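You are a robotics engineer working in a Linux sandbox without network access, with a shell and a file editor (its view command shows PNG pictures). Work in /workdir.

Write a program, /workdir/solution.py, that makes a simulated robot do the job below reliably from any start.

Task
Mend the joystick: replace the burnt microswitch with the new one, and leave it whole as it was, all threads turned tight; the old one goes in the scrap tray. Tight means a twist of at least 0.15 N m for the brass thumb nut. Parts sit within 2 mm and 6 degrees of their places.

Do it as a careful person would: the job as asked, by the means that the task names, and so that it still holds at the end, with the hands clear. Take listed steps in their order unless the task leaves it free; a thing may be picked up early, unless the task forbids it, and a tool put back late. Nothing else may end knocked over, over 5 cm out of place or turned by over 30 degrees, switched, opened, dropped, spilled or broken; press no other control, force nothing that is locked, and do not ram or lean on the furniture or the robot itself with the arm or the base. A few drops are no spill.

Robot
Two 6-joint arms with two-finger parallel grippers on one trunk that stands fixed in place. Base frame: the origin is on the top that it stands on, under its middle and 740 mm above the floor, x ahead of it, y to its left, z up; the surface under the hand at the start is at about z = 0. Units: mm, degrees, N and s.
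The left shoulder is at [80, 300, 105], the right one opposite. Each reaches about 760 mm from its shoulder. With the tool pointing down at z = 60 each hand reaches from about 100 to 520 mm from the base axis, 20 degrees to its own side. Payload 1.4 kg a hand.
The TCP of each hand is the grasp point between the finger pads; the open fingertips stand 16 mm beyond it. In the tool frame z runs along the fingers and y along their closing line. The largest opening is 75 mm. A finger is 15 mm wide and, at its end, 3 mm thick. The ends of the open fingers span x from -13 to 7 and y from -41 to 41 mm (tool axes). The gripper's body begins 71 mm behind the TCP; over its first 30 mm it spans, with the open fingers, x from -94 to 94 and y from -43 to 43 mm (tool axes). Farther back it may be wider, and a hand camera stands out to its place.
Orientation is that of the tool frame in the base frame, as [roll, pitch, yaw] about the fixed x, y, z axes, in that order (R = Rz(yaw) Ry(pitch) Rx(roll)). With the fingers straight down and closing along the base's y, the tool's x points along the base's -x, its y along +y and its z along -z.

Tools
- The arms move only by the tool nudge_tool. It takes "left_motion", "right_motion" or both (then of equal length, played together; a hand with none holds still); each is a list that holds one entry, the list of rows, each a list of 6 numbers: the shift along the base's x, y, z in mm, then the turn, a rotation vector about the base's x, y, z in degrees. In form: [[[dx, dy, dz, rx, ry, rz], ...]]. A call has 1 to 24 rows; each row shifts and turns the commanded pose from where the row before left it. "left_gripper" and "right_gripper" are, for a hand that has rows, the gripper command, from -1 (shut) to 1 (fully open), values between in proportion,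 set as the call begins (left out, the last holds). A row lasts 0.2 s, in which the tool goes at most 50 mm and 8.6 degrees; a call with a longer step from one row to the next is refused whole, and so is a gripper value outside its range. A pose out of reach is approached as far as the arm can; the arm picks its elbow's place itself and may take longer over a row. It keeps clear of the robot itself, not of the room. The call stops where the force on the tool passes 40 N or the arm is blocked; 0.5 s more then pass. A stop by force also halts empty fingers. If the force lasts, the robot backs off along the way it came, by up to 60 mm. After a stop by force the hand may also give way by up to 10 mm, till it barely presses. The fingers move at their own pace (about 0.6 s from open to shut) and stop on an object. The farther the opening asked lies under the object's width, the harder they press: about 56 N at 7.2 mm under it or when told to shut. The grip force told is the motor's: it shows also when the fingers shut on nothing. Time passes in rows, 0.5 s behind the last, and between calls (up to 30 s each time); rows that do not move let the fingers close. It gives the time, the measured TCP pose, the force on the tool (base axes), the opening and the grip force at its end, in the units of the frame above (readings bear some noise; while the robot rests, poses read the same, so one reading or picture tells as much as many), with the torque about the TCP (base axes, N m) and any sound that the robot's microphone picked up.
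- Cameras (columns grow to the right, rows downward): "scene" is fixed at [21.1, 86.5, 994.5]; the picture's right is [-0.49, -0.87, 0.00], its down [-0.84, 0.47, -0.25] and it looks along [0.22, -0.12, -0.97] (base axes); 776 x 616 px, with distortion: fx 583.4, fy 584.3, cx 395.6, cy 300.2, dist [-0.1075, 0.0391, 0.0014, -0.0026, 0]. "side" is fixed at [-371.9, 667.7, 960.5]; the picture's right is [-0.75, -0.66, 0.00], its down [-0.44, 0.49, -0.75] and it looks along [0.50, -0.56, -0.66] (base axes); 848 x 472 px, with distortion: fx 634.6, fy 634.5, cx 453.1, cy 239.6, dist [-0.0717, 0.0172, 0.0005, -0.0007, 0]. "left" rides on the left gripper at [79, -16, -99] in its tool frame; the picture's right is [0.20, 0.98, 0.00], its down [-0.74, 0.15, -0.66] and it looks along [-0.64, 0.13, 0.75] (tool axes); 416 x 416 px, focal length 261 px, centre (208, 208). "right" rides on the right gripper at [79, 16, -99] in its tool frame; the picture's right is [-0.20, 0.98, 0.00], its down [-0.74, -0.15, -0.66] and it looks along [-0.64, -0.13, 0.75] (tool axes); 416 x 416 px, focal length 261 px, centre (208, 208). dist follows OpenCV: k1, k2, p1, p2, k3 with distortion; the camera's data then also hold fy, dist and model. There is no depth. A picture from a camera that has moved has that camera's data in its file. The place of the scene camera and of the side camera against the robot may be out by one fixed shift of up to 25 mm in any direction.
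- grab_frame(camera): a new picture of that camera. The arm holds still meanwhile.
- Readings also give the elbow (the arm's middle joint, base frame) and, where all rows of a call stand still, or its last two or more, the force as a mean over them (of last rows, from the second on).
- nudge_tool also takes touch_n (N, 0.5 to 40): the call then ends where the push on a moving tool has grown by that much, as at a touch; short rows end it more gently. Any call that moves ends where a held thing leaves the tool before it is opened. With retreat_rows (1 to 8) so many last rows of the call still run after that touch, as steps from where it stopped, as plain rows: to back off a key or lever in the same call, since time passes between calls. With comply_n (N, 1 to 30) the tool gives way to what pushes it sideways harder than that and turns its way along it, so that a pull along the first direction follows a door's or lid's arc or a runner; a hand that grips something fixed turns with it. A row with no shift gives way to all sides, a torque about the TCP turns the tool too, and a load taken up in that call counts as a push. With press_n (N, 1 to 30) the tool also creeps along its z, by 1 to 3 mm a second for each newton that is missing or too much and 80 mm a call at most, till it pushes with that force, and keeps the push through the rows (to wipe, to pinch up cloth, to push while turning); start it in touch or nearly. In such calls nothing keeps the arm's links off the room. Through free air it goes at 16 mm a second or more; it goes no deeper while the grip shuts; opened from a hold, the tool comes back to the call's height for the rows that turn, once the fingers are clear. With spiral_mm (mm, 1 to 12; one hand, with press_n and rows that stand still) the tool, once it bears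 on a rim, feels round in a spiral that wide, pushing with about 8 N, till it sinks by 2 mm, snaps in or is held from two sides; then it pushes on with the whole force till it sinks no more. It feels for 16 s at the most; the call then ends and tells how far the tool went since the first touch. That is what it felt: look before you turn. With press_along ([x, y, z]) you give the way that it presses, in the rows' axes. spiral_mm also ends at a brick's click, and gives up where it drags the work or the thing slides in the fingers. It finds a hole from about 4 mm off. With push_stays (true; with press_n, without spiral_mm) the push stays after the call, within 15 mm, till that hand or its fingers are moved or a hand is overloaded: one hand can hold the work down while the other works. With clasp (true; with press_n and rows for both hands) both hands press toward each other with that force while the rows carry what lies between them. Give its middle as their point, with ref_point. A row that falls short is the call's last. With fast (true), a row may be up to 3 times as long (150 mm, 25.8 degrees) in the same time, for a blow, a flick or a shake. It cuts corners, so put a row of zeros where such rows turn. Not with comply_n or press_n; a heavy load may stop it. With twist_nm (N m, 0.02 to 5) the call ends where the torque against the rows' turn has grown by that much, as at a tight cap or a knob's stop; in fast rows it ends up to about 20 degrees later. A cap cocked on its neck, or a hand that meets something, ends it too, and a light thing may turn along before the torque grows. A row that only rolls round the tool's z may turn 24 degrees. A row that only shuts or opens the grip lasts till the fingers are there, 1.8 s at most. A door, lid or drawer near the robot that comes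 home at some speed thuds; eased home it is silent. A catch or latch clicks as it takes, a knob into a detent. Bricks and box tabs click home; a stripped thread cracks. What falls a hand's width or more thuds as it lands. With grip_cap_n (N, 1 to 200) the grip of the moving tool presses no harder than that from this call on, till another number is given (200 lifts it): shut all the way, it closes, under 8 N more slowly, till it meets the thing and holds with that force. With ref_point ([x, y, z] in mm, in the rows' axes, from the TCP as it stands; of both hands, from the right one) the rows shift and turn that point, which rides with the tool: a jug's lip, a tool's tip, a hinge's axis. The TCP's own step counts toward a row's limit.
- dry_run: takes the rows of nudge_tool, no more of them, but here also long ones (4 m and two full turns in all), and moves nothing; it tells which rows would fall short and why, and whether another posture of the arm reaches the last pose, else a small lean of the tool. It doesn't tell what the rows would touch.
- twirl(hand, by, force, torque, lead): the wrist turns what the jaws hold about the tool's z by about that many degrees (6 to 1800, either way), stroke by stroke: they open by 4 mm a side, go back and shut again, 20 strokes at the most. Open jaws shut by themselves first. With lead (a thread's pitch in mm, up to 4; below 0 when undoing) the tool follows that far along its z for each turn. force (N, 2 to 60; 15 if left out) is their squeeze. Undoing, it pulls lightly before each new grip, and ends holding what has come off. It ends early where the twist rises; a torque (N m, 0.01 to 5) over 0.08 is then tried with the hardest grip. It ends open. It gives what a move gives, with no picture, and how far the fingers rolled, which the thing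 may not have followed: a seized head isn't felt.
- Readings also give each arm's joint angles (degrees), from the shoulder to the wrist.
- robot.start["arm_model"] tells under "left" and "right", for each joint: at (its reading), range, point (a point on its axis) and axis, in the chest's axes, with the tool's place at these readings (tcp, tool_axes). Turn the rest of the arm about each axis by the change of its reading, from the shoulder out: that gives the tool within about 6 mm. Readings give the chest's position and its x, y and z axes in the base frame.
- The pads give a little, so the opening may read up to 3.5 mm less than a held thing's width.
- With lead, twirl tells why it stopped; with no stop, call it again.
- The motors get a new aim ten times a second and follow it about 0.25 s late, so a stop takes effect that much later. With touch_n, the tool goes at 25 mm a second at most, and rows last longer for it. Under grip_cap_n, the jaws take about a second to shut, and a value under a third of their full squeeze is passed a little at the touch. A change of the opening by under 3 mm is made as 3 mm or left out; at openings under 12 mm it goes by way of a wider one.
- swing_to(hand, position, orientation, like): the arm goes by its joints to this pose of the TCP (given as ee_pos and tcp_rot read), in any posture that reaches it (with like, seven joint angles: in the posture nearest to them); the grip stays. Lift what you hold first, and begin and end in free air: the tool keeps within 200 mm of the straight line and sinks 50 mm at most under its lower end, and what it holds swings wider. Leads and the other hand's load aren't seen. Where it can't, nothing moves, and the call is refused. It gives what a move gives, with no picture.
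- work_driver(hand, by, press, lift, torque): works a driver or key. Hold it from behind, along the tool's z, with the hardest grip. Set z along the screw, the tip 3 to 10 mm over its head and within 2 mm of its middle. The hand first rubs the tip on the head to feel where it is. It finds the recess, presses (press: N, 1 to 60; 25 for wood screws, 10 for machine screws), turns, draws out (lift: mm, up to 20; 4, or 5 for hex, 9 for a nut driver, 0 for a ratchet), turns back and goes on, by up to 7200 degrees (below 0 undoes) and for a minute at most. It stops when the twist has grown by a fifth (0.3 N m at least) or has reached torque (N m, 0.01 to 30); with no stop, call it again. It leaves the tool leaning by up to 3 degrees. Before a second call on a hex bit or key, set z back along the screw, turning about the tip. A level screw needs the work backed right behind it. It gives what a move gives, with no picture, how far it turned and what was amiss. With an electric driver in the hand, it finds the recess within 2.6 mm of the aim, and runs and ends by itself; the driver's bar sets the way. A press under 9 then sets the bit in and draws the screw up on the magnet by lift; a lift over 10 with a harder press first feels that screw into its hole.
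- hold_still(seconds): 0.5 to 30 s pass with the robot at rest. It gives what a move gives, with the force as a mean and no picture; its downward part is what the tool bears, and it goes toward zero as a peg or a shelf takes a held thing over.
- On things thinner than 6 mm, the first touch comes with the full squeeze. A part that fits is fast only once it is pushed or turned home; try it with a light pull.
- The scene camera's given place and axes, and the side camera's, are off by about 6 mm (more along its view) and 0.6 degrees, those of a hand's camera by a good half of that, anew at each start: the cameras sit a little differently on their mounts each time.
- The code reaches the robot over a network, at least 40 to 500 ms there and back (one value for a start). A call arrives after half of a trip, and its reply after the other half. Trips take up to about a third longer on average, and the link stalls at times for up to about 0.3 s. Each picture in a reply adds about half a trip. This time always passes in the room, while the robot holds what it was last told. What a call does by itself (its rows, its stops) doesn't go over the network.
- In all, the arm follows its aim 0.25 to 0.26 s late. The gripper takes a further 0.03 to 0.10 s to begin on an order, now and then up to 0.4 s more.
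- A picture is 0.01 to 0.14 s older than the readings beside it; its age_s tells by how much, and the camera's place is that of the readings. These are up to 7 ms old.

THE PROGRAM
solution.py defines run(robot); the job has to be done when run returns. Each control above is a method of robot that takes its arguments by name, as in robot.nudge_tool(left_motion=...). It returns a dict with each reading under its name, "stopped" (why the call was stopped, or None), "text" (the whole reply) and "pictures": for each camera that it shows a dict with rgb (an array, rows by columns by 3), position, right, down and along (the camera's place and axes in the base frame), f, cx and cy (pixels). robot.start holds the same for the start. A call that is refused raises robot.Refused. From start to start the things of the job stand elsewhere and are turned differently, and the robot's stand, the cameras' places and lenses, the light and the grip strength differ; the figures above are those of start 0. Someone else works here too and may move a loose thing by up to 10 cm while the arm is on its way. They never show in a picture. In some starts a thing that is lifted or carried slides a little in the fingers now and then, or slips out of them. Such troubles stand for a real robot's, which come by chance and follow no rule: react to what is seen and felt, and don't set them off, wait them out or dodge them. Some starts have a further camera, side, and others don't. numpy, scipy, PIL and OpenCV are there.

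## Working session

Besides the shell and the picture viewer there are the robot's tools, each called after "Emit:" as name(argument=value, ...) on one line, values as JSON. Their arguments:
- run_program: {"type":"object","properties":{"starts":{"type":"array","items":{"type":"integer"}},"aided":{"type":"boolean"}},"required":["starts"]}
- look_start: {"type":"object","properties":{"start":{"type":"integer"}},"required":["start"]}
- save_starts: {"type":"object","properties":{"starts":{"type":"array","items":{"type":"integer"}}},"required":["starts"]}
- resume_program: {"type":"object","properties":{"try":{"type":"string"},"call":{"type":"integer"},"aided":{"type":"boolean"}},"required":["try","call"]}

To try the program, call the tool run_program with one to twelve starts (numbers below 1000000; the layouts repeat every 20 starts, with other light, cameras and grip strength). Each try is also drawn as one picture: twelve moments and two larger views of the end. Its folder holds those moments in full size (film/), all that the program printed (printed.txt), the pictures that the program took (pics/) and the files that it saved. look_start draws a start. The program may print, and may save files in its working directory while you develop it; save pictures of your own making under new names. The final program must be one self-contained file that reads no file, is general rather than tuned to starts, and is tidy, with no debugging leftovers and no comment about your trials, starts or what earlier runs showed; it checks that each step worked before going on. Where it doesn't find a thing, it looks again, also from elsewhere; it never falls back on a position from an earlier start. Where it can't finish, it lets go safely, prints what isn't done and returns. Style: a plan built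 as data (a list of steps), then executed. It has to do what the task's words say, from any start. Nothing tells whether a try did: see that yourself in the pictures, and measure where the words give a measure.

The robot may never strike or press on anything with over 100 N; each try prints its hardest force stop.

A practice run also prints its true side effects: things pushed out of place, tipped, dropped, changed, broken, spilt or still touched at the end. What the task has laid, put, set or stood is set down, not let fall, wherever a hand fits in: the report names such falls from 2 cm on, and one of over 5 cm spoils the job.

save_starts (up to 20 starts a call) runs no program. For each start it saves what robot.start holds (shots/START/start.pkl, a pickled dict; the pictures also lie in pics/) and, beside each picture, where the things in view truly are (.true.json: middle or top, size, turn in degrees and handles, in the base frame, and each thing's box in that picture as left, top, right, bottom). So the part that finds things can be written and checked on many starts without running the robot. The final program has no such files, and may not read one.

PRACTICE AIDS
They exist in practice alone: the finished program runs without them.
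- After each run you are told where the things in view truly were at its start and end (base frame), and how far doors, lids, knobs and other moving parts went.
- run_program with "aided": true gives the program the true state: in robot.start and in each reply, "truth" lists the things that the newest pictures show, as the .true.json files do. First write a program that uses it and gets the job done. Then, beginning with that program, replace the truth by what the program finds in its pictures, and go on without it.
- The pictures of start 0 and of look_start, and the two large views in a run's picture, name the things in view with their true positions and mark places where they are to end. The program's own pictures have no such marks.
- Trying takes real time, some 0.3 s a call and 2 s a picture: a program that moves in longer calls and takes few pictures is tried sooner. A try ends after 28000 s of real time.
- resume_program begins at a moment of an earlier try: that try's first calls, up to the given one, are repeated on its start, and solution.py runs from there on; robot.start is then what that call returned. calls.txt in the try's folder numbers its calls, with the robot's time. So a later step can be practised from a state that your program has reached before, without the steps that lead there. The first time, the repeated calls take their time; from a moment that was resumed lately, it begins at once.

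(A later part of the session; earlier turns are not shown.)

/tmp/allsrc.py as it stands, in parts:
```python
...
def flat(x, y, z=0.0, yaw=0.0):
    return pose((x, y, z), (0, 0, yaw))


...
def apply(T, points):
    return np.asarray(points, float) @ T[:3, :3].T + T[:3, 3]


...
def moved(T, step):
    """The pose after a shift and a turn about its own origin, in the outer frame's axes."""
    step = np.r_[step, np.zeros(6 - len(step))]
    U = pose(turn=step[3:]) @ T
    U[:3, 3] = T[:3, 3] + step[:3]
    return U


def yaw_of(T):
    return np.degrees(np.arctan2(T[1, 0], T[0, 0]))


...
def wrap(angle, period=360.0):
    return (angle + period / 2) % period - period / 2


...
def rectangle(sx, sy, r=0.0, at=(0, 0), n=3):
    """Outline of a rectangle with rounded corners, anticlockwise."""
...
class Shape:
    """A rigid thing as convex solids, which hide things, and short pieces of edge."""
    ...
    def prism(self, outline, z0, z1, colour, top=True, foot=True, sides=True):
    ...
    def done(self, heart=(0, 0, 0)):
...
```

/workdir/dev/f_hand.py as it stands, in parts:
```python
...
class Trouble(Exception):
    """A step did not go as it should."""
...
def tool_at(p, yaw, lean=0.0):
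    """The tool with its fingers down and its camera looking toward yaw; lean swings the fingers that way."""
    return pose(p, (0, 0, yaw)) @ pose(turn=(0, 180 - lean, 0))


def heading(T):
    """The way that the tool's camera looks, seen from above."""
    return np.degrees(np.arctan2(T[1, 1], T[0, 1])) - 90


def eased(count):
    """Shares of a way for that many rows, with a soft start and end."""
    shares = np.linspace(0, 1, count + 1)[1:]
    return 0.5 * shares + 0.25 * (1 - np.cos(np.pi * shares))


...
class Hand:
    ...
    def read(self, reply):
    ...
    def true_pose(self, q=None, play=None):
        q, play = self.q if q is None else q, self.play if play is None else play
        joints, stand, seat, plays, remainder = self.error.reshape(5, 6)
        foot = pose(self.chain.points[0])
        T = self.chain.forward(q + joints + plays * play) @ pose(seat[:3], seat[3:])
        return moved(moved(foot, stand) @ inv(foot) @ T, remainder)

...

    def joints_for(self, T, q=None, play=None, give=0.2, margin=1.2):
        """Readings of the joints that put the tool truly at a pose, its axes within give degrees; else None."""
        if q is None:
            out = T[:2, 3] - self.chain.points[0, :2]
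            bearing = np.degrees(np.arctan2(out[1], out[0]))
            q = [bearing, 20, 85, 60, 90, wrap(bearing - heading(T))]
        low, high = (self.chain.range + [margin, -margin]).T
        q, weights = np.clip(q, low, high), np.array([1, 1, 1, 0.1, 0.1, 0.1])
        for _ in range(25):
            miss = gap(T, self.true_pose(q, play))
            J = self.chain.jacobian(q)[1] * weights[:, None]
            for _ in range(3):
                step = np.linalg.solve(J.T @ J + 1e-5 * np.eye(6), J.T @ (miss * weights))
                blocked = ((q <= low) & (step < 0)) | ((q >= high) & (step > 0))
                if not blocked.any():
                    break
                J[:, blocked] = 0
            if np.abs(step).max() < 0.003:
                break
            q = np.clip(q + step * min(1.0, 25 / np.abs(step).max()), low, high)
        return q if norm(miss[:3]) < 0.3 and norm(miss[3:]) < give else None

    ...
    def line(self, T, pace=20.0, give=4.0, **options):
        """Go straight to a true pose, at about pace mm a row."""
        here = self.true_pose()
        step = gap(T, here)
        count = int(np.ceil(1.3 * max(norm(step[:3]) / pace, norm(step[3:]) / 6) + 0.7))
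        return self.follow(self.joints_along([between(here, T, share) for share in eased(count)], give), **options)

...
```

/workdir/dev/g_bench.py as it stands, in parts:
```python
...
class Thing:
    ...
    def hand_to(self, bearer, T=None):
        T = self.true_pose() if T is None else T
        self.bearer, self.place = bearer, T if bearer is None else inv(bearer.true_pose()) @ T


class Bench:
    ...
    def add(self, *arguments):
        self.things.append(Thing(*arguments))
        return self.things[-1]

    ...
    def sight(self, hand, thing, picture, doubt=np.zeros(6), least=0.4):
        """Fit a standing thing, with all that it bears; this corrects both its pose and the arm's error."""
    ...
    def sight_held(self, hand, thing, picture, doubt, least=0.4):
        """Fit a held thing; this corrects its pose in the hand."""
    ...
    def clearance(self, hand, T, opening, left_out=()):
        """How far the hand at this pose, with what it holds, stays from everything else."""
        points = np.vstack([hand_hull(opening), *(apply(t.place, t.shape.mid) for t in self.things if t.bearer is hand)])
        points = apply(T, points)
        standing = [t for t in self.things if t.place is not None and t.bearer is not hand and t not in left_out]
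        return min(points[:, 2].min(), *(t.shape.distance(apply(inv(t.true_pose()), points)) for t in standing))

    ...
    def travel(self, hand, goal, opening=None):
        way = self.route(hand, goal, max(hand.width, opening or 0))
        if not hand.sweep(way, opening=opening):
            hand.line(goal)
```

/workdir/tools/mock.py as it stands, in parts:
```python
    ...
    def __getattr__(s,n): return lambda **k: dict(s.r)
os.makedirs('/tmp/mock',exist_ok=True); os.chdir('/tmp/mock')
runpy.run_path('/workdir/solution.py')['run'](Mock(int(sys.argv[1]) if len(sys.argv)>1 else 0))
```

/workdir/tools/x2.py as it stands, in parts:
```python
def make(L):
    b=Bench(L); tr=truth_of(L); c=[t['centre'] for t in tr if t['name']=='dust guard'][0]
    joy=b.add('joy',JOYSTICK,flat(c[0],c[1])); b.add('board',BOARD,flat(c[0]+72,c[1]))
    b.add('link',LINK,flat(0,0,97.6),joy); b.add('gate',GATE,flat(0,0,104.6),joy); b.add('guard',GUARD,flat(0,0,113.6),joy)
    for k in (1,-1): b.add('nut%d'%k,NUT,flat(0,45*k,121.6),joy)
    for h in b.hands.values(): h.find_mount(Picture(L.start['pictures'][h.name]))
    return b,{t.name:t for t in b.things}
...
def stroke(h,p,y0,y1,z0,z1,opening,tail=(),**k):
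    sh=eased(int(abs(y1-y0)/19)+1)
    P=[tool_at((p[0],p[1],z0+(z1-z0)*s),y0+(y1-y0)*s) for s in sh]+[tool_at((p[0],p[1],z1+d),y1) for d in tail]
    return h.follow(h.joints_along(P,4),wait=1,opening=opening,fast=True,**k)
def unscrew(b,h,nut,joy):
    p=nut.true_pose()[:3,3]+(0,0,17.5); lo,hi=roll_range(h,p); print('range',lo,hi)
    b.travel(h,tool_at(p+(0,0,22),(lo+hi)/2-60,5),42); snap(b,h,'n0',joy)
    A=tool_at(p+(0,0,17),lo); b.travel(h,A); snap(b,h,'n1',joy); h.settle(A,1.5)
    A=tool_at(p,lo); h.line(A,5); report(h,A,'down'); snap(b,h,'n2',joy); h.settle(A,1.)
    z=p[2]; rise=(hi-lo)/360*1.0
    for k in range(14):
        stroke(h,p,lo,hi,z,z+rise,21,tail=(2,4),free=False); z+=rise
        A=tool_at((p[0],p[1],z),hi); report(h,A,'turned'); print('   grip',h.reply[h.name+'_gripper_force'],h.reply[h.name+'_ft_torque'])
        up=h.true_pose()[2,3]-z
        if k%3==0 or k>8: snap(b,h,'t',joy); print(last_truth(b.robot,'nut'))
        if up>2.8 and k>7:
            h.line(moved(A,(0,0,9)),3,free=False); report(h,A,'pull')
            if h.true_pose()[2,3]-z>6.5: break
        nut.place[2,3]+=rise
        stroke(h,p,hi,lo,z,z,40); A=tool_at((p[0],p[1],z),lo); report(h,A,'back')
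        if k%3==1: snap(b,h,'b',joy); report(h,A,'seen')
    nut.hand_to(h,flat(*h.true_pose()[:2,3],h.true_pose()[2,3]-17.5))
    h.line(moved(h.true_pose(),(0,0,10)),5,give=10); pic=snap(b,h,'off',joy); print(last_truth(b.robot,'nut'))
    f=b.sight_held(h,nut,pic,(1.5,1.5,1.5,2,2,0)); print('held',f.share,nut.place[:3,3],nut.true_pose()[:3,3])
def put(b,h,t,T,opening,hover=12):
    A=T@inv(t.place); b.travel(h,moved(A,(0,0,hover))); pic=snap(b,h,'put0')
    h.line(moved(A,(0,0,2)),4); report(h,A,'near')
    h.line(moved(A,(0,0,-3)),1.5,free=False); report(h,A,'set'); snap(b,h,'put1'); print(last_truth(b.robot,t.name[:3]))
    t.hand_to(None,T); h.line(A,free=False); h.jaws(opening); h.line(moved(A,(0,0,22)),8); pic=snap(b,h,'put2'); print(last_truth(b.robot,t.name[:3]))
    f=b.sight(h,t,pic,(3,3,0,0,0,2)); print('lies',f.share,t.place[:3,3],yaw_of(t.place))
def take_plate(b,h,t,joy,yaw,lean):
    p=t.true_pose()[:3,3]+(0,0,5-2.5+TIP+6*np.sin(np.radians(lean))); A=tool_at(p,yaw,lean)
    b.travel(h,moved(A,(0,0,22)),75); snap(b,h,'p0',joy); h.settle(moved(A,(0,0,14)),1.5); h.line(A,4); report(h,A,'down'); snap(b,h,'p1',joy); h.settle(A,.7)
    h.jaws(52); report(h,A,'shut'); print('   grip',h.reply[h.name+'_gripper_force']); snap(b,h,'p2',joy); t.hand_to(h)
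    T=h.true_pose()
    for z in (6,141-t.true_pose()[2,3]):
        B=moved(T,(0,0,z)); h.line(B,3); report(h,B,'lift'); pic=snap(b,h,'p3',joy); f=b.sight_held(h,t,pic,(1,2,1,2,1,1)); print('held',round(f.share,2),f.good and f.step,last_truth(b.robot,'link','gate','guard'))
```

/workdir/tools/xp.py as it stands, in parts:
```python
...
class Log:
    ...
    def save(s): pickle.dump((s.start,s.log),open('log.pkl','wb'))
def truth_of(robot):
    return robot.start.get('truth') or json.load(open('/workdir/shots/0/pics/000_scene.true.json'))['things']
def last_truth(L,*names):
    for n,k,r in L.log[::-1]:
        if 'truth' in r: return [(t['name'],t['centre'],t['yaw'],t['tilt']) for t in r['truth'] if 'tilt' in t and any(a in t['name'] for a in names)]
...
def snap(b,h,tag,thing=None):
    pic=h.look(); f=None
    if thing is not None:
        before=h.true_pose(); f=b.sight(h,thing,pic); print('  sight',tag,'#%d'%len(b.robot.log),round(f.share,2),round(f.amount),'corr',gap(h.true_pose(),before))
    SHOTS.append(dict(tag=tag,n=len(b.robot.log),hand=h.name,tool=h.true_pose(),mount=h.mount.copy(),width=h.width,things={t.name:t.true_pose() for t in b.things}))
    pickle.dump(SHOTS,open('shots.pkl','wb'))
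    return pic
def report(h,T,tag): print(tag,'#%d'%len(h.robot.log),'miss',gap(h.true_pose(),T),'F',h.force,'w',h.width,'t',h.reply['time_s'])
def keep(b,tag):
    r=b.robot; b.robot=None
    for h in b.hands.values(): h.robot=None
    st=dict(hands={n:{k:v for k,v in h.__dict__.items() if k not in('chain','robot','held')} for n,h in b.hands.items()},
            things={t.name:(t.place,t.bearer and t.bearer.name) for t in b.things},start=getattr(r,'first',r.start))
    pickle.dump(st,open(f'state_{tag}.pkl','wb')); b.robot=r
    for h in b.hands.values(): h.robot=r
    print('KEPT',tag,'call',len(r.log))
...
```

```bash
cd /workdir; head -70 runs/007_start0/printed.txt; cat runs/007_start0/calls.txt | sed -n 38,50p
```

```text
  sight A #3 0.76 218 corr [-6.46  0.58 -1.65  1.    0.68 -3.02]
range -71.5007194688522 170.4992805311478
  sight n0 #5 0.71 190 corr [ 0.77  1.18 -0.76  0.7   0.1  -0.3 ]
  sight n1 #7 0.84 118 corr [-0.59  1.13  0.   -0.26 -0.09 -0.07]
down #8 miss [-0.22  0.78  0.66  0.05 -0.07 -0.05] F [0.7 0.9 0.9] w 42.0 t 15.9
  sight n2 #9 0.83 115 corr [ 0.38 -0.28 -0.17 -0.09  0.01 -0.04]
turned #10 miss [ 1.35 -1.56  0.77 -0.42  0.19 -0.28] F [-1.1 -2.4 -3. ] w 23.0 t 20.4
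   grip 14.5 [0.12, -0.09, -0.03]
  sight t #11 0.73 269 corr [-1.47  1.19 -0.9   0.36  0.08 -0.02]
[('brass thumb nut', [248.0, 35.0, 128.0], -90.0, 0), ('brass thumb nut', [248.0, -55.0, 129.0], 139.0, 0)]
back #12 miss [ 0.25  1.73 -0.11 -0.08 -0.03  0.03] F [0.7 1.2 0.3] w 40.1 t 24.5
turned #13 miss [ 0.93 -1.49  0.13 -0.46  0.48  0.02] F [-0.7 -2.  -4.1] w 23.0 t 28.6
   grip 11.5 [0.1, -0.07, -0.03]
back #14 miss [-0.16 -0.14  0.45  0.28 -0.1   0.32] F [2.  0.4 1. ] w 40.1 t 32.3
  sight b #15 0.82 112 corr [ 1.81 -0.89  0.2  -0.17 -0.3  -0.17]
seen #15 miss [ 1.65 -1.03  0.65  0.11 -0.4   0.16] F [2.  0.4 1. ] w 40.1 t 32.3
turned #16 miss [-0.5  -0.88  0.58 -0.61  0.4  -0.21] F [-0.7 -0.5 -1.9] w 23.0 t 36.8
   grip 10.8 [0.07, -0.06, 0.0]
back #17 miss [-2.02  1.73 -0.   -0.23  0.03  0.27] F [ 1.7  0.4 -0.3] w 40.1 t 40.5
turned #18 miss [ 1.78 -1.62  0.43 -0.5   0.47 -0.01] F [-0.5 -0.5 -2.7] w 23.0 t 44.6
   grip 10.3 [0.06, -0.07, -0.03]
  sight t #19 0.72 250 corr [-0.42  1.03 -0.74  0.25 -0.01  0.03]
[('brass thumb nut', [248.0, 35.0, 128.0], -90.0, 0), ('brass thumb nut', [248.0, -55.0, 131.0], 140.0, 0)]
back #20 miss [-0.08 -0.3   0.67 -0.2   0.14  0.07] F [ 1.5  0.3 -0.1] w 40.1 t 48.8
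turned #21 miss [ 0.18 -1.1   1.23 -0.43  0.27  0.31] F [-0.7 -1.3 -3.1] w 23.0 t 52.9
   grip 11.1 [0.1, -0.04, -0.02]
back #22 miss [-1.72  1.41 -0.24  0.2  -0.15  0.47] F [ 0.2 -0.2 -0.5] w 40.1 t 56.7
  sight b #23 0.83 115 corr [ 1.02 -0.66  0.37 -0.1  -0.12 -0.34]
seen #23 miss [-0.7   0.75  0.13  0.1  -0.27  0.13] F [ 0.2 -0.2 -0.5] w 40.1 t 56.7
turned #24 miss [ 1.36 -1.3   0.37 -0.75  0.04  0.16] F [ 0.5 -0.6 -3.6] w 23.0 t 61.2
   grip 16.3 [0.09, -0.05, 0.0]
back #25 miss [-0.61  0.35  0.27 -0.08  0.15  0.09] F [0.7 1.2 0.8] w 40.1 t 64.9
turned #26 miss [ 0.46 -1.29  0.49 -0.55  0.12  0.17] F [-0.8 -0.7 -1.7] w 23.0 t 69.0
   grip 15.5 [0.09, -0.11, -0.02]
  sight t #27 0.72 258 corr [-0.48  0.98 -0.73  0.19  0.08  0.08]
[('brass thumb nut', [248.0, 35.0, 128.0], -90.0, 0), ('brass thumb nut', [248.0, -55.0, 133.0], 142.0, 0)]
back #28 miss [-0.24 -0.35 -0.03  0.18 -0.18  0.1 ] F [1.2 1.1 0.8] w 40.1 t 73.1
turned #29 miss [-0.23 -0.87  0.75 -1.09  0.22 -0.02] F [-1.4 -1.3 -1.3] w 23.0 t 77.2
   grip 12.0 [0.06, -0.07, -0.01]
back #30 miss [-1.33  0.47  0.17 -0.1   0.25  0.19] F [0.7 1.3 1.2] w 40.1 t 81.0
  sight b #31 0.85 116 corr [ 1.02 -0.29  0.18 -0.15 -0.18 -0.14]
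seen #31 miss [-0.31  0.19  0.36 -0.25  0.07  0.05] F [0.7 1.3 1.2] w 40.1 t 81.0
turned #32 miss [ 1.37 -0.79  0.87 -0.85 -0.3   0.27] F [-1.  -0.9 -1.3] w 23.0 t 85.4
   grip 15.4 [0.08, -0.06, 0.0]
back #33 miss [-0.71  0.02 -0.06 -0.16 -0.01  0.17] F [0.1 0.5 0.5] w 40.1 t 89.1
turned #34 miss [ 0.86 -0.48  1.5  -0.73 -0.11  0.07] F [-1.2  0.5  0.1] w 23.0 t 93.3
   grip 15.9 [0.01, -0.03, 0.01]
  sight t #35 0.73 265 corr [-0.43  0.35 -0.49  0.02  0.08  0.12]
[('brass thumb nut', [248.0, 35.0, 128.0], -90.0, 0), ('brass thumb nut', [248.0, -55.0, 136.0], 145.0, 1)]
back #36 miss [ 0.17  1.   -0.16  0.02 -0.48 -0.02] F [1.8 1.6 1. ] w 40.1 t 97.6
turned #37 miss [ 1.26 -0.64  3.53 -0.8   0.12  0.29] F [-0.9 -0.3 -1.2] w 23.0 t 101.7
   grip 16.0 [0.01, -0.02, -0.02]
  sight t #38 0.71 258 corr [-0.06  0.13 -0.27  0.18  0.08  0.06]
[('brass thumb nut', [248.0, 35.0, 128.0], -90.0, 0), ('brass thumb nut', [248.0, -55.0, 138.0], 27.0, 0)]
pull #39 miss [ 0.21 -0.88 10.28 -0.52  0.11 -0.21] F [-0.5  0.1 -1.4] w 23.0 t 103.6
  sight off #41 0.73 278 corr [ 0.47 -0.4  -0.27 -0.1  -0.02 -0.13]
[('brass thumb nut', [248.0, 35.0, 128.0], -90.0, 0), ('brass thumb nut', [247.0, -56.0, 154.0], 26.0, 1)]
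held 0.9104982933064021 [ 0.23  0.06 17.67] [248.38 -56.13 148.41]
   #44 nudge_tool {} stopped in row 11 (right hand): the force on the tool passed its limit at 44 N (the readings are from after the stop); the commanded pose is now the measured one ['stops so far: 1, the hardest at 44 N', 'stopped in row 11 (right hand): the force on the tool passed its limit at 44 N (the readings are from after the stop); the commanded pose is now the measured one'] 114.2
near #44 miss [ 2.65  8.69 44.7   5.39 -1.37 -0.04] F [-0.4 -1.2  2. ] w 23.0 t 114.2
set #46 miss [ 1.7   8.04 38.17  5.12 -1.67 -0.17] F [ -4.1 -13.1  33.7] w 23.0 t 124.3
[('brass thumb nut', [248.0, 35.0, 128.0], -90.0, 0), ('brass thumb nut', [234.0, -124.0, 60.0], -95.0, 7)]
[('brass thumb nut', [248.0, 36.0, 128.0], -90.0, 0), ('brass thumb nut', [238.0, -121.0, 17.0], -98.0, 0)]
lies 0.1059254749267648 [ 228. -135.   10.] 50.0
range -60.30088026927088 175.69911973072914
  sight n0 #53 0.49 131 corr [ 0.22 -2.48 -2.47  0.61 -0.32 -0.92]
  sight n1 #55 0.05 13 corr [0. 0. 0. 0. 0. 0.]
down #60 miss [-2.08  2.61 12.53  1.62 -0.63  0.33] F [-8.8 -0.2  6. ] w 40.6 t 142.9
  sight n2 #61 0.08 21 corr [0. 0. 0. 0. 0. 0.]
Traceback (most recent call last):
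38 101.9 s grab_frame
39 103.6 s nudge_tool
40 105.1 s nudge_tool
41 105.3 s grab_frame
42 111.2 s nudge_tool
43 111.4 s grab_frame
44 114.2 s nudge_tool
45 119.8 s nudge_tool
46 124.3 s nudge_tool
47 124.5 s grab_frame
48 126.1 s nudge_tool
49 127.2 s nudge_tool
50 128.7 s nudge_tool
```

View /workdir/runs/007_start0/film.png

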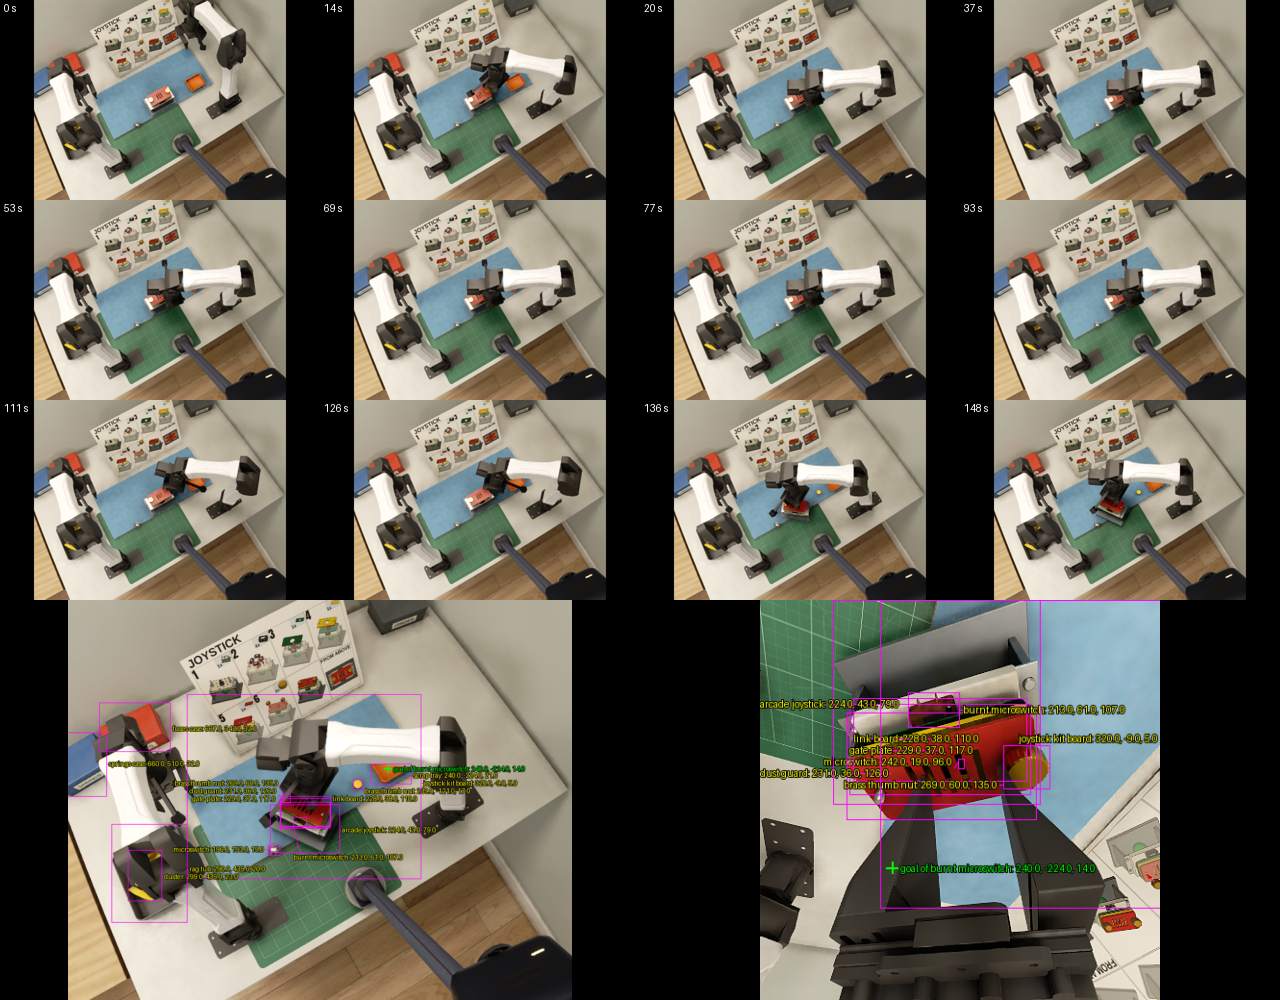

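```bash
cd /workdir
python3 - <<'EOF'
import json,glob,pickle
for s in range(20):
    T={}
    for f in glob.glob(f'/workdir/shots/{s}/pics/*.true.json'):
        for t in json.load(open(f))['things']:
            if 'centre' in t and 'yaw' in t:
                if t['name']=='microswitch' and t['centre'][2]>50: continue
                T[t['name']]=(*map(int,t['centre']),int(t['yaw']))
    print(s,T.get('arcade joystick'),'sw',T.get('microswitch'),'tray',T.get('scrap tray'),'board',T.get('joystick kit board'),'leaf',T.get('joystick leaflet'),'tub',T.get('rag tub'))
d=pickle.load(open('/workdir/shots/0/start.pkl','rb')); print(d['arm_model']['left']['axis'],d['arm_model']['left']['range'])
EOF
```

```text
0 (248, -10, 70, -90) sw (195, 153, 15, 58) tray (240, -225, 21, -90) board (320, -10, 5, -90) leaf (581, -85, 133, -87) tub (290, 435, 20, -90)
1 None sw (83, 51, 5, 141) tray (188, -186, 21, 4) board (270, -60, 5, -90) leaf (564, -85, 133, -90) tub (240, 385, 20, -90)
2 (248, 90, 70, -90) sw (83, 101, 5, -78) tray (240, -125, 21, -90) board (320, 90, 5, -90) leaf (580, 27, 133, -92) tub (290, 535, 20, -90)
3 None sw (93, 33, 5, 76) tray (200, -151, 21, -71) board None leaf (530, -87, 133, -87) tub (240, 435, 20, -90)
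4 (248, 90, 70, -90) sw (89, 101, 5, -129) tray (240, -125, 21, -90) board (320, 90, 5, -90) leaf (613, 76, 133, -90) tub (290, 535, 20, -90)
5 (248, 90, 70, -90) sw (250, 203, 15, -46) tray (240, -125, 21, -90) board (320, 90, 5, -90) leaf None tub (290, 535, 20, -90)
6 (248, 90, 70, -90) sw (137, 99, 5, -165) tray (240, -125, 21, -90) board (320, 90, 5, -90) leaf None tub (290, 535, 20, -90)
7 (248, -10, 70, -90) sw (279, 169, 15, 33) tray (240, -225, 21, -90) board (320, -10, 5, -90) leaf (614, -44, 133, -92) tub (290, 435, 20, -90)
8 (248, -60, 70, -90) sw (111, 51, 5, -58) tray (240, -275, 21, -90) board (320, -60, 5, -90) leaf (587, -50, 133, -88) tub (290, 385, 20, -90)
9 (248, -10, 70, -90) sw (173, 158, 5, 97) tray (240, -225, 21, -90) board (320, -10, 5, -90) leaf (615, 16, 133, -91) tub (290, 435, 20, -90)
10 (248, -10, 70, -90) sw (279, 128, 15, 99) tray (240, -225, 21, -90) board (320, -10, 5, -90) leaf (596, -49, 133, -90) tub (290, 435, 20, -90)
11 (248, 90, 70, -90) sw (61, 149, 5, 72) tray (240, -125, 21, -90) board (320, 90, 5, -90) leaf (591, 51, 133, -86) tub (290, 535, 20, -90)
12 (198, 90, 70, -90) sw (75, 133, 5, 110) tray (190, -125, 21, -90) board (270, 90, 5, -90) leaf (565, 65, 133, -89) tub None
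13 (248, -110, 70, -90) sw (115, -152, 5, -144) tray (240, -325, 21, -90) board (320, -110, 5, -90) leaf (597, -92, 133, -96) tub (290, 335, 20, -90)
14 (248, 90, 70, -90) sw (81, 113, 5, -50) tray (240, -125, 21, -90) board (320, 90, 5, -90) leaf (612, 91, 133, -87) tub (290, 535, 20, -90)
15 (248, 90, 70, -90) sw (137, 99, 5, -13) tray (240, -125, 21, -90) board (320, 90, 5, -90) leaf (618, 47, 133, -89) tub (290, 535, 20, -90)
16 (248, -10, 70, -90) sw (309, 191, 15, -108) tray (240, -225, 21, -90) board (320, -10, 5, -90) leaf (583, -30, 133, -87) tub (290, 435, 20, -90)
17 (248, -10, 70, -90) sw (212, 126, 15, -17) tray (240, -225, 21, -90) board (320, -10, 5, -90) leaf (580, 6, 133, -89) tub (290, 435, 20, -90)
18 (248, -10, 70, -90) sw (312, 155, 15, -11) tray (240, -225, 21, -90) board (320, -10, 5, -90) leaf (589, -48, 133, -92) tub (290, 435, 20, -90)
19 (248, -60, 70, -90) sw (266, 129, 15, 174) tray (240, -275, 21, -90) board (320, -60, 5, -90) leaf (601, -136, 133, -94) tub (290, 385, 20, -90)
[[0.0, 0.0, -1.0], [0.0077, 1.0, 0.0], [0.0, 0.0, 0.0], [0.0077, 1.0, 0.0], [0.0077, 1.0, 0.0], [0.9999, -0.0077, -0.0156], [0.0156, 0.0037, 0.9999]] [[-148.0, 173.0], [-88.0, 118.0], [0.0, 0.0], [2.0, 175.0], [-88.0, 88.0], [2.0, 178.0], [-118.0, 118.0]]
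```

```bash
cd /workdir; python3 - <<'EOF'
s=open('/workdir/dev/f_hand.py').read()
s=s.replace('''            out = T[:2, 3] - self.chain.points[0, :2]
            bearing = np.degrees(np.arctan2(out[1], out[0]))
            q = [bearing, 20, 85, 60, 90, wrap(bearing - heading(T))]
''','''            bearing, senses = self.bearing(T[:3, 3]), np.sign(self.chain.axes[:, 2])
            q = [senses[0] * bearing, 20, 85, 60, 90, senses[5] * wrap(heading(T) - bearing)]
''')
s=s.replace('''    def joints_for(''','''    def bearing(self, point):
        x, y = point[:2] - self.chain.points[0, :2]
        return np.degrees(np.arctan2(y, x))

    def distance(self, point):
        return norm(point[:2] - self.chain.points[0, :2])

    def joints_for(''')
open('/workdir/dev/f_hand.py','w').write(s)
s=open('/workdir/dev/d_parts.py').read()
s=s.replace('''BOARD = ''','''SWITCH = Shape(4).prism(rectangle(28, 16), 0, 10, "black").done((0, 0, 8))
TRAY = Shape().prism(rectangle(90, 70), 0, 22, "orange").done((0, 0, 15))
BOARD = ''')
open('/workdir/dev/d_parts.py','w').write(s)
s=open('/workdir/dev/g_bench.py').read()
s+='''
    def free_place(self, hand, thing, turns, opening, board, near):
        """A place on the board, near a point, where the hand can set down what it holds."""
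        tool, level = hand.true_pose(), flat(*thing.true_pose()[:3, 3], yaw_of(thing.true_pose()))
        reach = np.abs(np.vstack(thing.shape.corners)[:, :2]).max(axis=0)
        others = [t for t in self.things if t.place is not None and t not in (thing, board) and t.bearer is not hand]
        offers = []
        for x in np.arange(-120, 121, 15.0):
            for y in np.arange(-285, 286, 15.0):
                p = apply(board.place, (x, y, 10))
                for turn in turns:
                    off_radial = abs(wrap(heading(tool) + turn - hand.bearing(p)))
                    if 190 < hand.distance(p) < 380 and off_radial < 100:
                        offers.append((norm(p[:2] - near[:2]) + 0.2 * off_radial, flat(*p, yaw_of(level) + turn)))
        for _, T in sorted(offers, key=lambda offer: offer[0]):
            rim = apply(T, np.c_[np.vstack([rectangle(*2 * reach * k) for k in (1, 0.5)]), np.full(8, 5)])
            if np.any(np.abs(apply(inv(board.place), rim)[:, :2]) > (118, 288)):
                continue
            points = np.vstack([rim, apply(T, thing.shape.mid)])
            if min(t.shape.distance(apply(inv(t.true_pose()), points)) for t in others) < 26:
                continue
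            goal = T @ inv(thing.place)
            if self.clearance(hand, moved(goal, (0, 0, 16)), opening, [board]) > 15 and \\
                    self.clearance(hand, goal, opening, [board]) > 9 and hand.joints_for(goal, margin=5) is not None:
                return T
        raise Trouble(f"no free place for the {thing.name}")
'''
open('/workdir/dev/g_bench.py','w').write(s)
s=open('/workdir/tools/x2.py').read()
s=s.replace('''    for h in b.hands.values(): h.find''','''    for t in tr:
        if t['name']=='scrap tray' and 'centre' in t: b.add('tray',TRAY,flat(*t['centre'][:2],10,t['yaw']))
        if t['name']=='microswitch' and t['centre'][2]<50: b.add('new',SWITCH,flat(*t['centre'][:2],t['centre'][2]-5,t['yaw']))
    for h in b.hands.values(): h.find''')
s=s.replace('''        if k%3==0 or k>8: snap(b,h,'t',joy); print(last_truth(b.robot,'nut'))
''','''        if k==0 or k>9: snap(b,h,'t'); print(last_truth(b.robot,'nut'))
''')
s=s.replace("if k%3==1: snap(b,h,'b',joy)","if k%4==1: snap(b,h,'b',joy)")
s=s.replace("sh=eased(int(abs(y1-y0)/19)+1)","sh=eased(int(abs(y1-y0)/20)+1)")
s=s.replace("range(14)","range(17)")
s=s.replace("b.travel(h,moved(A,(0,0,hover))); pic=snap(b,h,'put0')","b.travel(h,moved(A,(0,0,hover))); pic=snap(b,h,'put0'); f=b.sight_held(h,t,pic,(1,2,1,2,1,1)); print('held',round(f.share,2),f.good and f.step)")
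s=s.replace("    h.line(moved(A,(0,0,-3)),1.5,free=False); report(h,A,'set')","    for d in (0,-2,-4): h.line(moved(A,(0,0,d)),1.5,free=False); report(h,A,'set %d'%d)\n    pass")
open('/workdir/tools/x2.py','w').write(s)
s=open('/workdir/tools/xp.py').read()
s+='''
import builtins
_out=open('dev.txt','w')
def print(*a,**k): builtins.print(*a,**k,file=_out,flush=True)
'''
s=s.replace("before=h.true_pose(); f=b.sight(h,thing,pic);","before=inv(thing.true_pose())@h.true_pose(); f=b.sight(h,thing,pic,(.3,.3,0,0,0,.1));").replace("gap(h.true_pose(),before))","gap(inv(thing.true_pose())@h.true_pose(),before))\n    if f is not None and not f.good and b.robot.first.get('truth'): raise Trouble('lost')")
open('/workdir/tools/xp.py','w').write(s)
EOF
cat > solution.py <<'EOF'
exec(open('/workdir/tools/xp.py').read()); exec(open('/workdir/tools/x2.py').read())
def run(robot):
    L=Log(robot)
    try: job(L)
    finally: L.save()
def job(L):
    b,T=make(L); joy=T['joy']; c=joy.place[:3,3]
    name='left' if c[1]>0 else 'right'; sg=1 if name=='left' else -1; h=b.hands[name]
    b.travel(h,tool_at((330,sg*270,170),-sg*20,20)); b.travel(h,tool_at(c+(0,sg*55,190),-sg*90,15)); snap(b,h,'A',joy)
    for k in (sg,-sg):
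        nut=T['nut%d'%k]; unscrew(b,h,nut,joy); nut.hand_to(h,flat(*nut.true_pose()[:3,3],heading(h.true_pose())))
        P=b.free_place(h,nut,range(0,360,30),45,T['board'],c); print('place',P[:3,3],yaw_of(P)); put(b,h,nut,P,45)
    keep(b,'nuts')
    for n in ('guard','gate','link'):
        take_plate(b,h,T[n],joy,-sg*90,10); P=b.free_place(h,T[n],(0,-45,45,-90,90),75,T['board'],c); print('place',P[:3,3],yaw_of(P)); put(b,h,T[n],P,75); keep(b,n)
        A=h.true_pose(); b.travel(h,tool_at(A[:3,3]+flat(0,0,0,heading(A))[:3,0]*45,heading(A),5)); snap(b,h,'top')
    for yaw,dx,dy in ((90,0,55),(60,0,30),(0,40,0),(130,0,30)):
        b.travel(h,tool_at(c+(dx,sg*dy,150),-sg*yaw,8)); snap(b,h,'open')
    print(last_truth(L,'switch')); keep(b,'end')
EOF
python3 - <<'EOF'
s=open('/workdir/tools/xp.py').read()
s=s.replace("json.load(open('/workdir/shots/0/pics/000_scene.true.json'))['things']","[t for f in glob.glob('/workdir/shots/%s/pics/*.true.json'%os.environ['MOCK']) for t in json.load(open(f))['things']]")
open('/workdir/tools/xp.py','w').write(s)
s=open('/workdir/tools/mock.py').read()
s=s.replace("os.makedirs(","os.environ['MOCK']=sys.argv[1]; os.makedirs(")
open('/workdir/tools/mock.py','w').write(s)
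s=open('/workdir/tools/x2.py').read()
s=s.replace("b=Bench(L); tr=truth_of(L);","b=Bench(L); tr=list({(t['name'],t['centre'][2]<50):t for t in truth_of(L) if 'centre' in t}.values());")
open('/workdir/tools/x2.py','w').write(s)
EOF
for s in 0 2 12 7; do python3 tools/mock.py $s 2>&1 | tail -3; grep -E "place|range|KEPT end" /tmp/mock/dev.txt; done
```

```text
  File "/tmp/allsrc.py", line 864, in free_place
    raise Trouble(f"no free place for the {thing.name}")
<run_path>.Trouble: no free place for the link
range -68.5007194688522 173.4992805311478
place [350. -55.  10.] 83.48534685583012
range -57.30088026927088 178.69911973072914
place [ 290. -130.   10.] 28.78305914353847
place [ 380. -145.   10.] -44.973489838620125
place [ 365. -265.   10.] -90.05027418222771
range -165.27211657043796 79.72788342956204
place [350.  90.  10.] -70.28737558385035
range -174.60032231064622 67.39967768935377
place [350. 150.  10.] -52.585643953654866
place [260. 240.  10.] 89.97788031104166
place [395. 240.  10.] -0.03428627039479141
place [260. 330.  10.] 89.97505000838864
KEPT end call 166
  File "/tmp/allsrc.py", line 864, in free_place
    raise Trouble(f"no free place for the {thing.name}")
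<run_path>.Trouble: no free place for the link
range -174.11255348217264 73.88744651782737
place [300.  90.  10.] -76.18881501312772
range -182.5961727141606 59.403827285839405
place [300. 150.  10.] -60.59184485278953
place [270. 225.  10.] 89.96084001860058
place [255. 315.  10.] 90.01438800420549
  File "/tmp/allsrc.py", line 864, in free_place
    raise Trouble(f"no free place for the {thing.name}")
<run_path>.Trouble: no free place for the link
range -68.49729346785944 173.50270653214056
place [350. -55.  10.] 83.48615755206855
range -57.29517076006917 178.70482923993083
place [ 290. -130.   10.] 28.68347156307399
place [ 380. -145.   10.] -44.975588387927345
place [ 365. -265.   10.] -89.98657070098103
```

```bash
cd /workdir; sed -i 's/if 190 < hand.distance(p) < 380 and/if 190 < hand.distance(p) < 440 and/; s/for t in others) < 26/for t in others) < 22/' dev/g_bench.py
sed -i "s/T\['board'\],c); print('place',P\[:3,3\],yaw_of(P)); put(b,h,nut/T['board'],c+(-40,sg*110,0)); print('place',P[:3,3],yaw_of(P)); put(b,h,nut/; s/75,T\['board'\],c)/75,T['board'],c+(135,sg*60,0))/" solution.py
sed -i "s/    for t in tr:/    b.add('wall',Shape().prism(rectangle(100,500,at=(270,0)),0,270,'any').done(),flat(c[0],c[1]))\n    for t in tr:/" tools/x2.py
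for s in 0 2 12 7 19 13; do python3 tools/mock.py $s 2>&1 | tail -1; grep -E "place|KEPT end" /tmp/mock/dev.txt | tr '\n' ' '; echo; done
```

```text
<run_path>.Trouble: no clear way for the right arm
place [ 305. -130.   10.] 53.4853468558301 place [ 320. -190.   10.] 28.78373500724033 place [380. -70.  10.] 0.004691793169044352 place [ 380. -265.   10.] -89.87120926901059 
place [245. 225.  10.] -10.287375583850364 place [290. 240.  10.] 7.4134186574711975 place [380. 150.  10.] -0.024966229879424224 place [380. 270.  10.] 89.95402342676607 place [380.  15.  10.] 0.006833728659768762 KEPT end call 163 
place [240. 225.  10.] -16.188815013127748 place [285. 195.  10.] -30.584765284961044 place [330. 105.  10.] -0.01925697450160159 place [330. 270.  10.] 89.94315778668191 place [330. -15.  10.] 89.91993095126088 KEPT end call 163 
<run_path>.Trouble: no free place for the link
place [ 305. -130.   10.] 53.48615755206853 place [ 320. -190.   10.] 28.783408249757013 place [380. -70.  10.] 0.0032449236030832823 place [ 380. -265.   10.] -89.8786897814964 
place [ 305. -180.   10.] 46.99027510842222 place [ 320. -240.   10.] 27.58457225498666 place [ 380. -120.   10.] 0.026317538167631268 place [365.  15.  10.] 0.07152280980803098 place [ 380. -315.   10.] -89.95318140984924 KEPT end call 169 
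place [ 305. -230.   10.] 41.69052009608136 place [ 320. -290.   10.] -7.614553956730809 place [ 380. -170.   10.] -0.0022244858157951988 place [380. -35.  10.] 0.14560822653904676 place [ 380. -365.   10.] -89.8311339914898 KEPT end call 169 
```

Emit:
run_program(starts=[2,19], aided=true)

```text
start 2: the program ran to its end; ended at 333 s after 183 calls; force stops 0; side effects: none; picture: runs/008_start2/film.png
truly, at the start (base frame, mm): microswitch middle [83.0, 101.0, 5.0], turned -78.0 degrees; link board middle [248.0, 90.0, 101.0], turned -90.0 degrees; gate plate middle [248.0, 90.0, 109.0], turned -90.0 degrees; dust guard middle [248.0, 90.0, 118.0], turned -90.0 degrees; brass thumb nut middle [248.0, 135.0, 128.0], turned -90.0 degrees; brass thumb nut middle [248.0, 45.0, 128.0], turned -90.0 degrees; burnt microswitch middle [222.0, 90.0, 93.0], turned 90.0 degrees; scrap tray top [240.0, -125.0, 14.0], turned -90.0 degrees; joystick kit board middle [320.0, 90.0, 5.0], turned -90.0 degrees; scrap tray middle [240.0, -125.0, 21.0], turned -90.0 degrees; arcade joystick middle [248.0, 90.0, 70.0], turned -90.0 degrees; duster middle [299.0, 535.0, 23.0], its own corners [[287.0, 623.0, 25.0], [280.0, 537.0, 5.0], [260.0, 479.0, 10.0], [378.0, 536.0, 6.0]], 19% lying open; rag tub middle [290.0, 535.0, 20.0], turned -90.0 degrees; hinges case middle [657.0, -415.0, 32.0], turned -95.0 degrees; fuses case middle [667.0, 442.0, 32.0], turned -92.0 degrees; joystick leaflet middle [580.0, 27.0, 133.0], turned -92.0 degrees
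truly, at the end (base frame, mm): microswitch middle [83.0, 101.0, 5.0], turned -78.0 degrees; microswitch middle [249.0, 64.0, 93.0], turned -180.0 degrees; microswitch middle [274.0, 90.0, 93.0], turned -90.0 degrees; microswitch middle [248.0, 115.0, 93.0], turned 0.0 degrees; link board middle [384.0, 12.0, 13.0], turned -90.0 degrees; gate plate middle [382.0, 267.0, 15.0], turned 0.0 degrees; dust guard middle [382.0, 147.0, 14.0], turned -90.0 degrees; brass thumb nut middle [239.0, 179.0, 17.0], turned -100.0 degrees; brass thumb nut middle [293.0, 238.0, 17.0], turned -19.0 degrees; burnt microswitch middle [222.0, 90.0, 93.0], turned 90.0 degrees; scrap tray top [240.0, -125.0, 14.0], turned -90.0 degrees; arcade joystick middle [248.0, 90.0, 70.0], turned -90.0 degrees; joystick kit board middle [320.0, 90.0, 5.0], turned -90.0 degrees; scrap tray middle [240.0, -125.0, 21.0], turned -90.0 degrees; hinges case middle [657.0, -415.0, 32.0], turned -95.0 degrees; joystick leaflet middle [580.0, 27.0, 133.0], turned -92.0 degrees

start 19: the program crashed; ended at 350 s after 165 calls; force stops 0; side effects: lv link is still touched; picture: runs/008_start19/film.png
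truly, at the start (base frame, mm): microswitch middle [266.0, 129.0, 15.0], turned 174.0 degrees; link board middle [248.0, -60.0, 101.0], turned -90.0 degrees; gate plate middle [248.0, -60.0, 109.0], turned -90.0 degrees; dust guard middle [248.0, -60.0, 118.0], turned -90.0 degrees; brass thumb nut middle [248.0, -15.0, 128.0], turned -90.0 degrees; brass thumb nut middle [248.0, -105.0, 128.0], turned -90.0 degrees; burnt microswitch middle [222.0, -60.0, 93.0], turned 90.0 degrees; scrap tray top [240.0, -275.0, 14.0], turned -90.0 degrees; duster middle [299.0, 385.0, 23.0], its own corners [[287.0, 473.0, 25.0], [280.0, 387.0, 5.0], [260.0, 329.0, 10.0], [378.0, 386.0, 6.0]], 19% lying open; rag tub middle [290.0, 385.0, 20.0], turned -90.0 degrees; scrap tray middle [240.0, -275.0, 21.0], turned -90.0 degrees; joystick leaflet middle [601.0, -136.0, 133.0], turned -94.0 degrees; joystick kit board middle [320.0, -60.0, 5.0], turned -90.0 degrees; fuses case middle [667.0, 292.0, 32.0], turned -92.0 degrees; arcade joystick middle [248.0, -60.0, 70.0], turned -90.0 degrees; springs case middle [660.0, 460.0, 32.0], turned -87.0 degrees
truly, at the end (base frame, mm): microswitch middle [266.0, 129.0, 15.0], turned 174.0 degrees; microswitch middle [247.0, -86.0, 93.0], turned -180.0 degrees; microswitch middle [247.0, -34.0, 93.0], turned 0.0 degrees; link board middle [245.0, -62.0, 144.0], turned -90.0 degrees; gate plate middle [367.0, 17.0, 15.0], turned -90.0 degrees; dust guard middle [381.0, -119.0, 14.0], turned -91.0 degrees; brass thumb nut middle [321.0, -253.0, 17.0], turned 53.0 degrees; brass thumb nut middle [307.0, -193.0, 17.0], turned 160.0 degrees; burnt microswitch middle [222.0, -60.0, 93.0], turned 90.0 degrees; scrap tray top [240.0,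 -275.0, 14.0], turned -90.0 degrees; arcade joystick middle [247.0, -59.0, 70.0], turned -90.0 degrees; duster middle [299.0, 385.0, 23.0], its own corners [[287.0, 473.0, 25.0], [280.0, 387.0, 5.0], [260.0, 329.0, 10.0], [378.0, 386.0, 6.0]], 19% lying open; joystick kit board middle [320.0, -60.0, 5.0], turned -90.0 degrees; rag tub middle [290.0, 385.0, 20.0], turned -90.0 degrees; scrap tray middle [240.0, -275.0, 21.0], turned -90.0 degrees; fuses case middle [667.0, 292.0, 32.0], turned -92.0 degrees
Traceback (most recent call last):
  File "solution.py", line 4, in run
    try: job(L)
         ~~~^^^
  File "solution.py", line 15, in job
    take_plate(b,h,T[n],joy,-sg*90,10); P=b.free_place(h,T[n],(0,-45,45,-90,90),75,T['board'],c+(135,sg*60,0)); print('place',P[:3,3],yaw_of(P)); put(b,h,T[n],P,75); keep(b,n)
                                          ~~~~~~~~~~~~^^^^^^^^^^^^^^^^^^^^^^^^^^^^^^^^^^^^^^^^^^^^^^^^^^^^^^^^
  File "/tmp/allsrc.py", line 864, in free_place
    raise Trouble(f"no free place for the {thing.name}")
<run_path>.Trouble: no free place for the link
```

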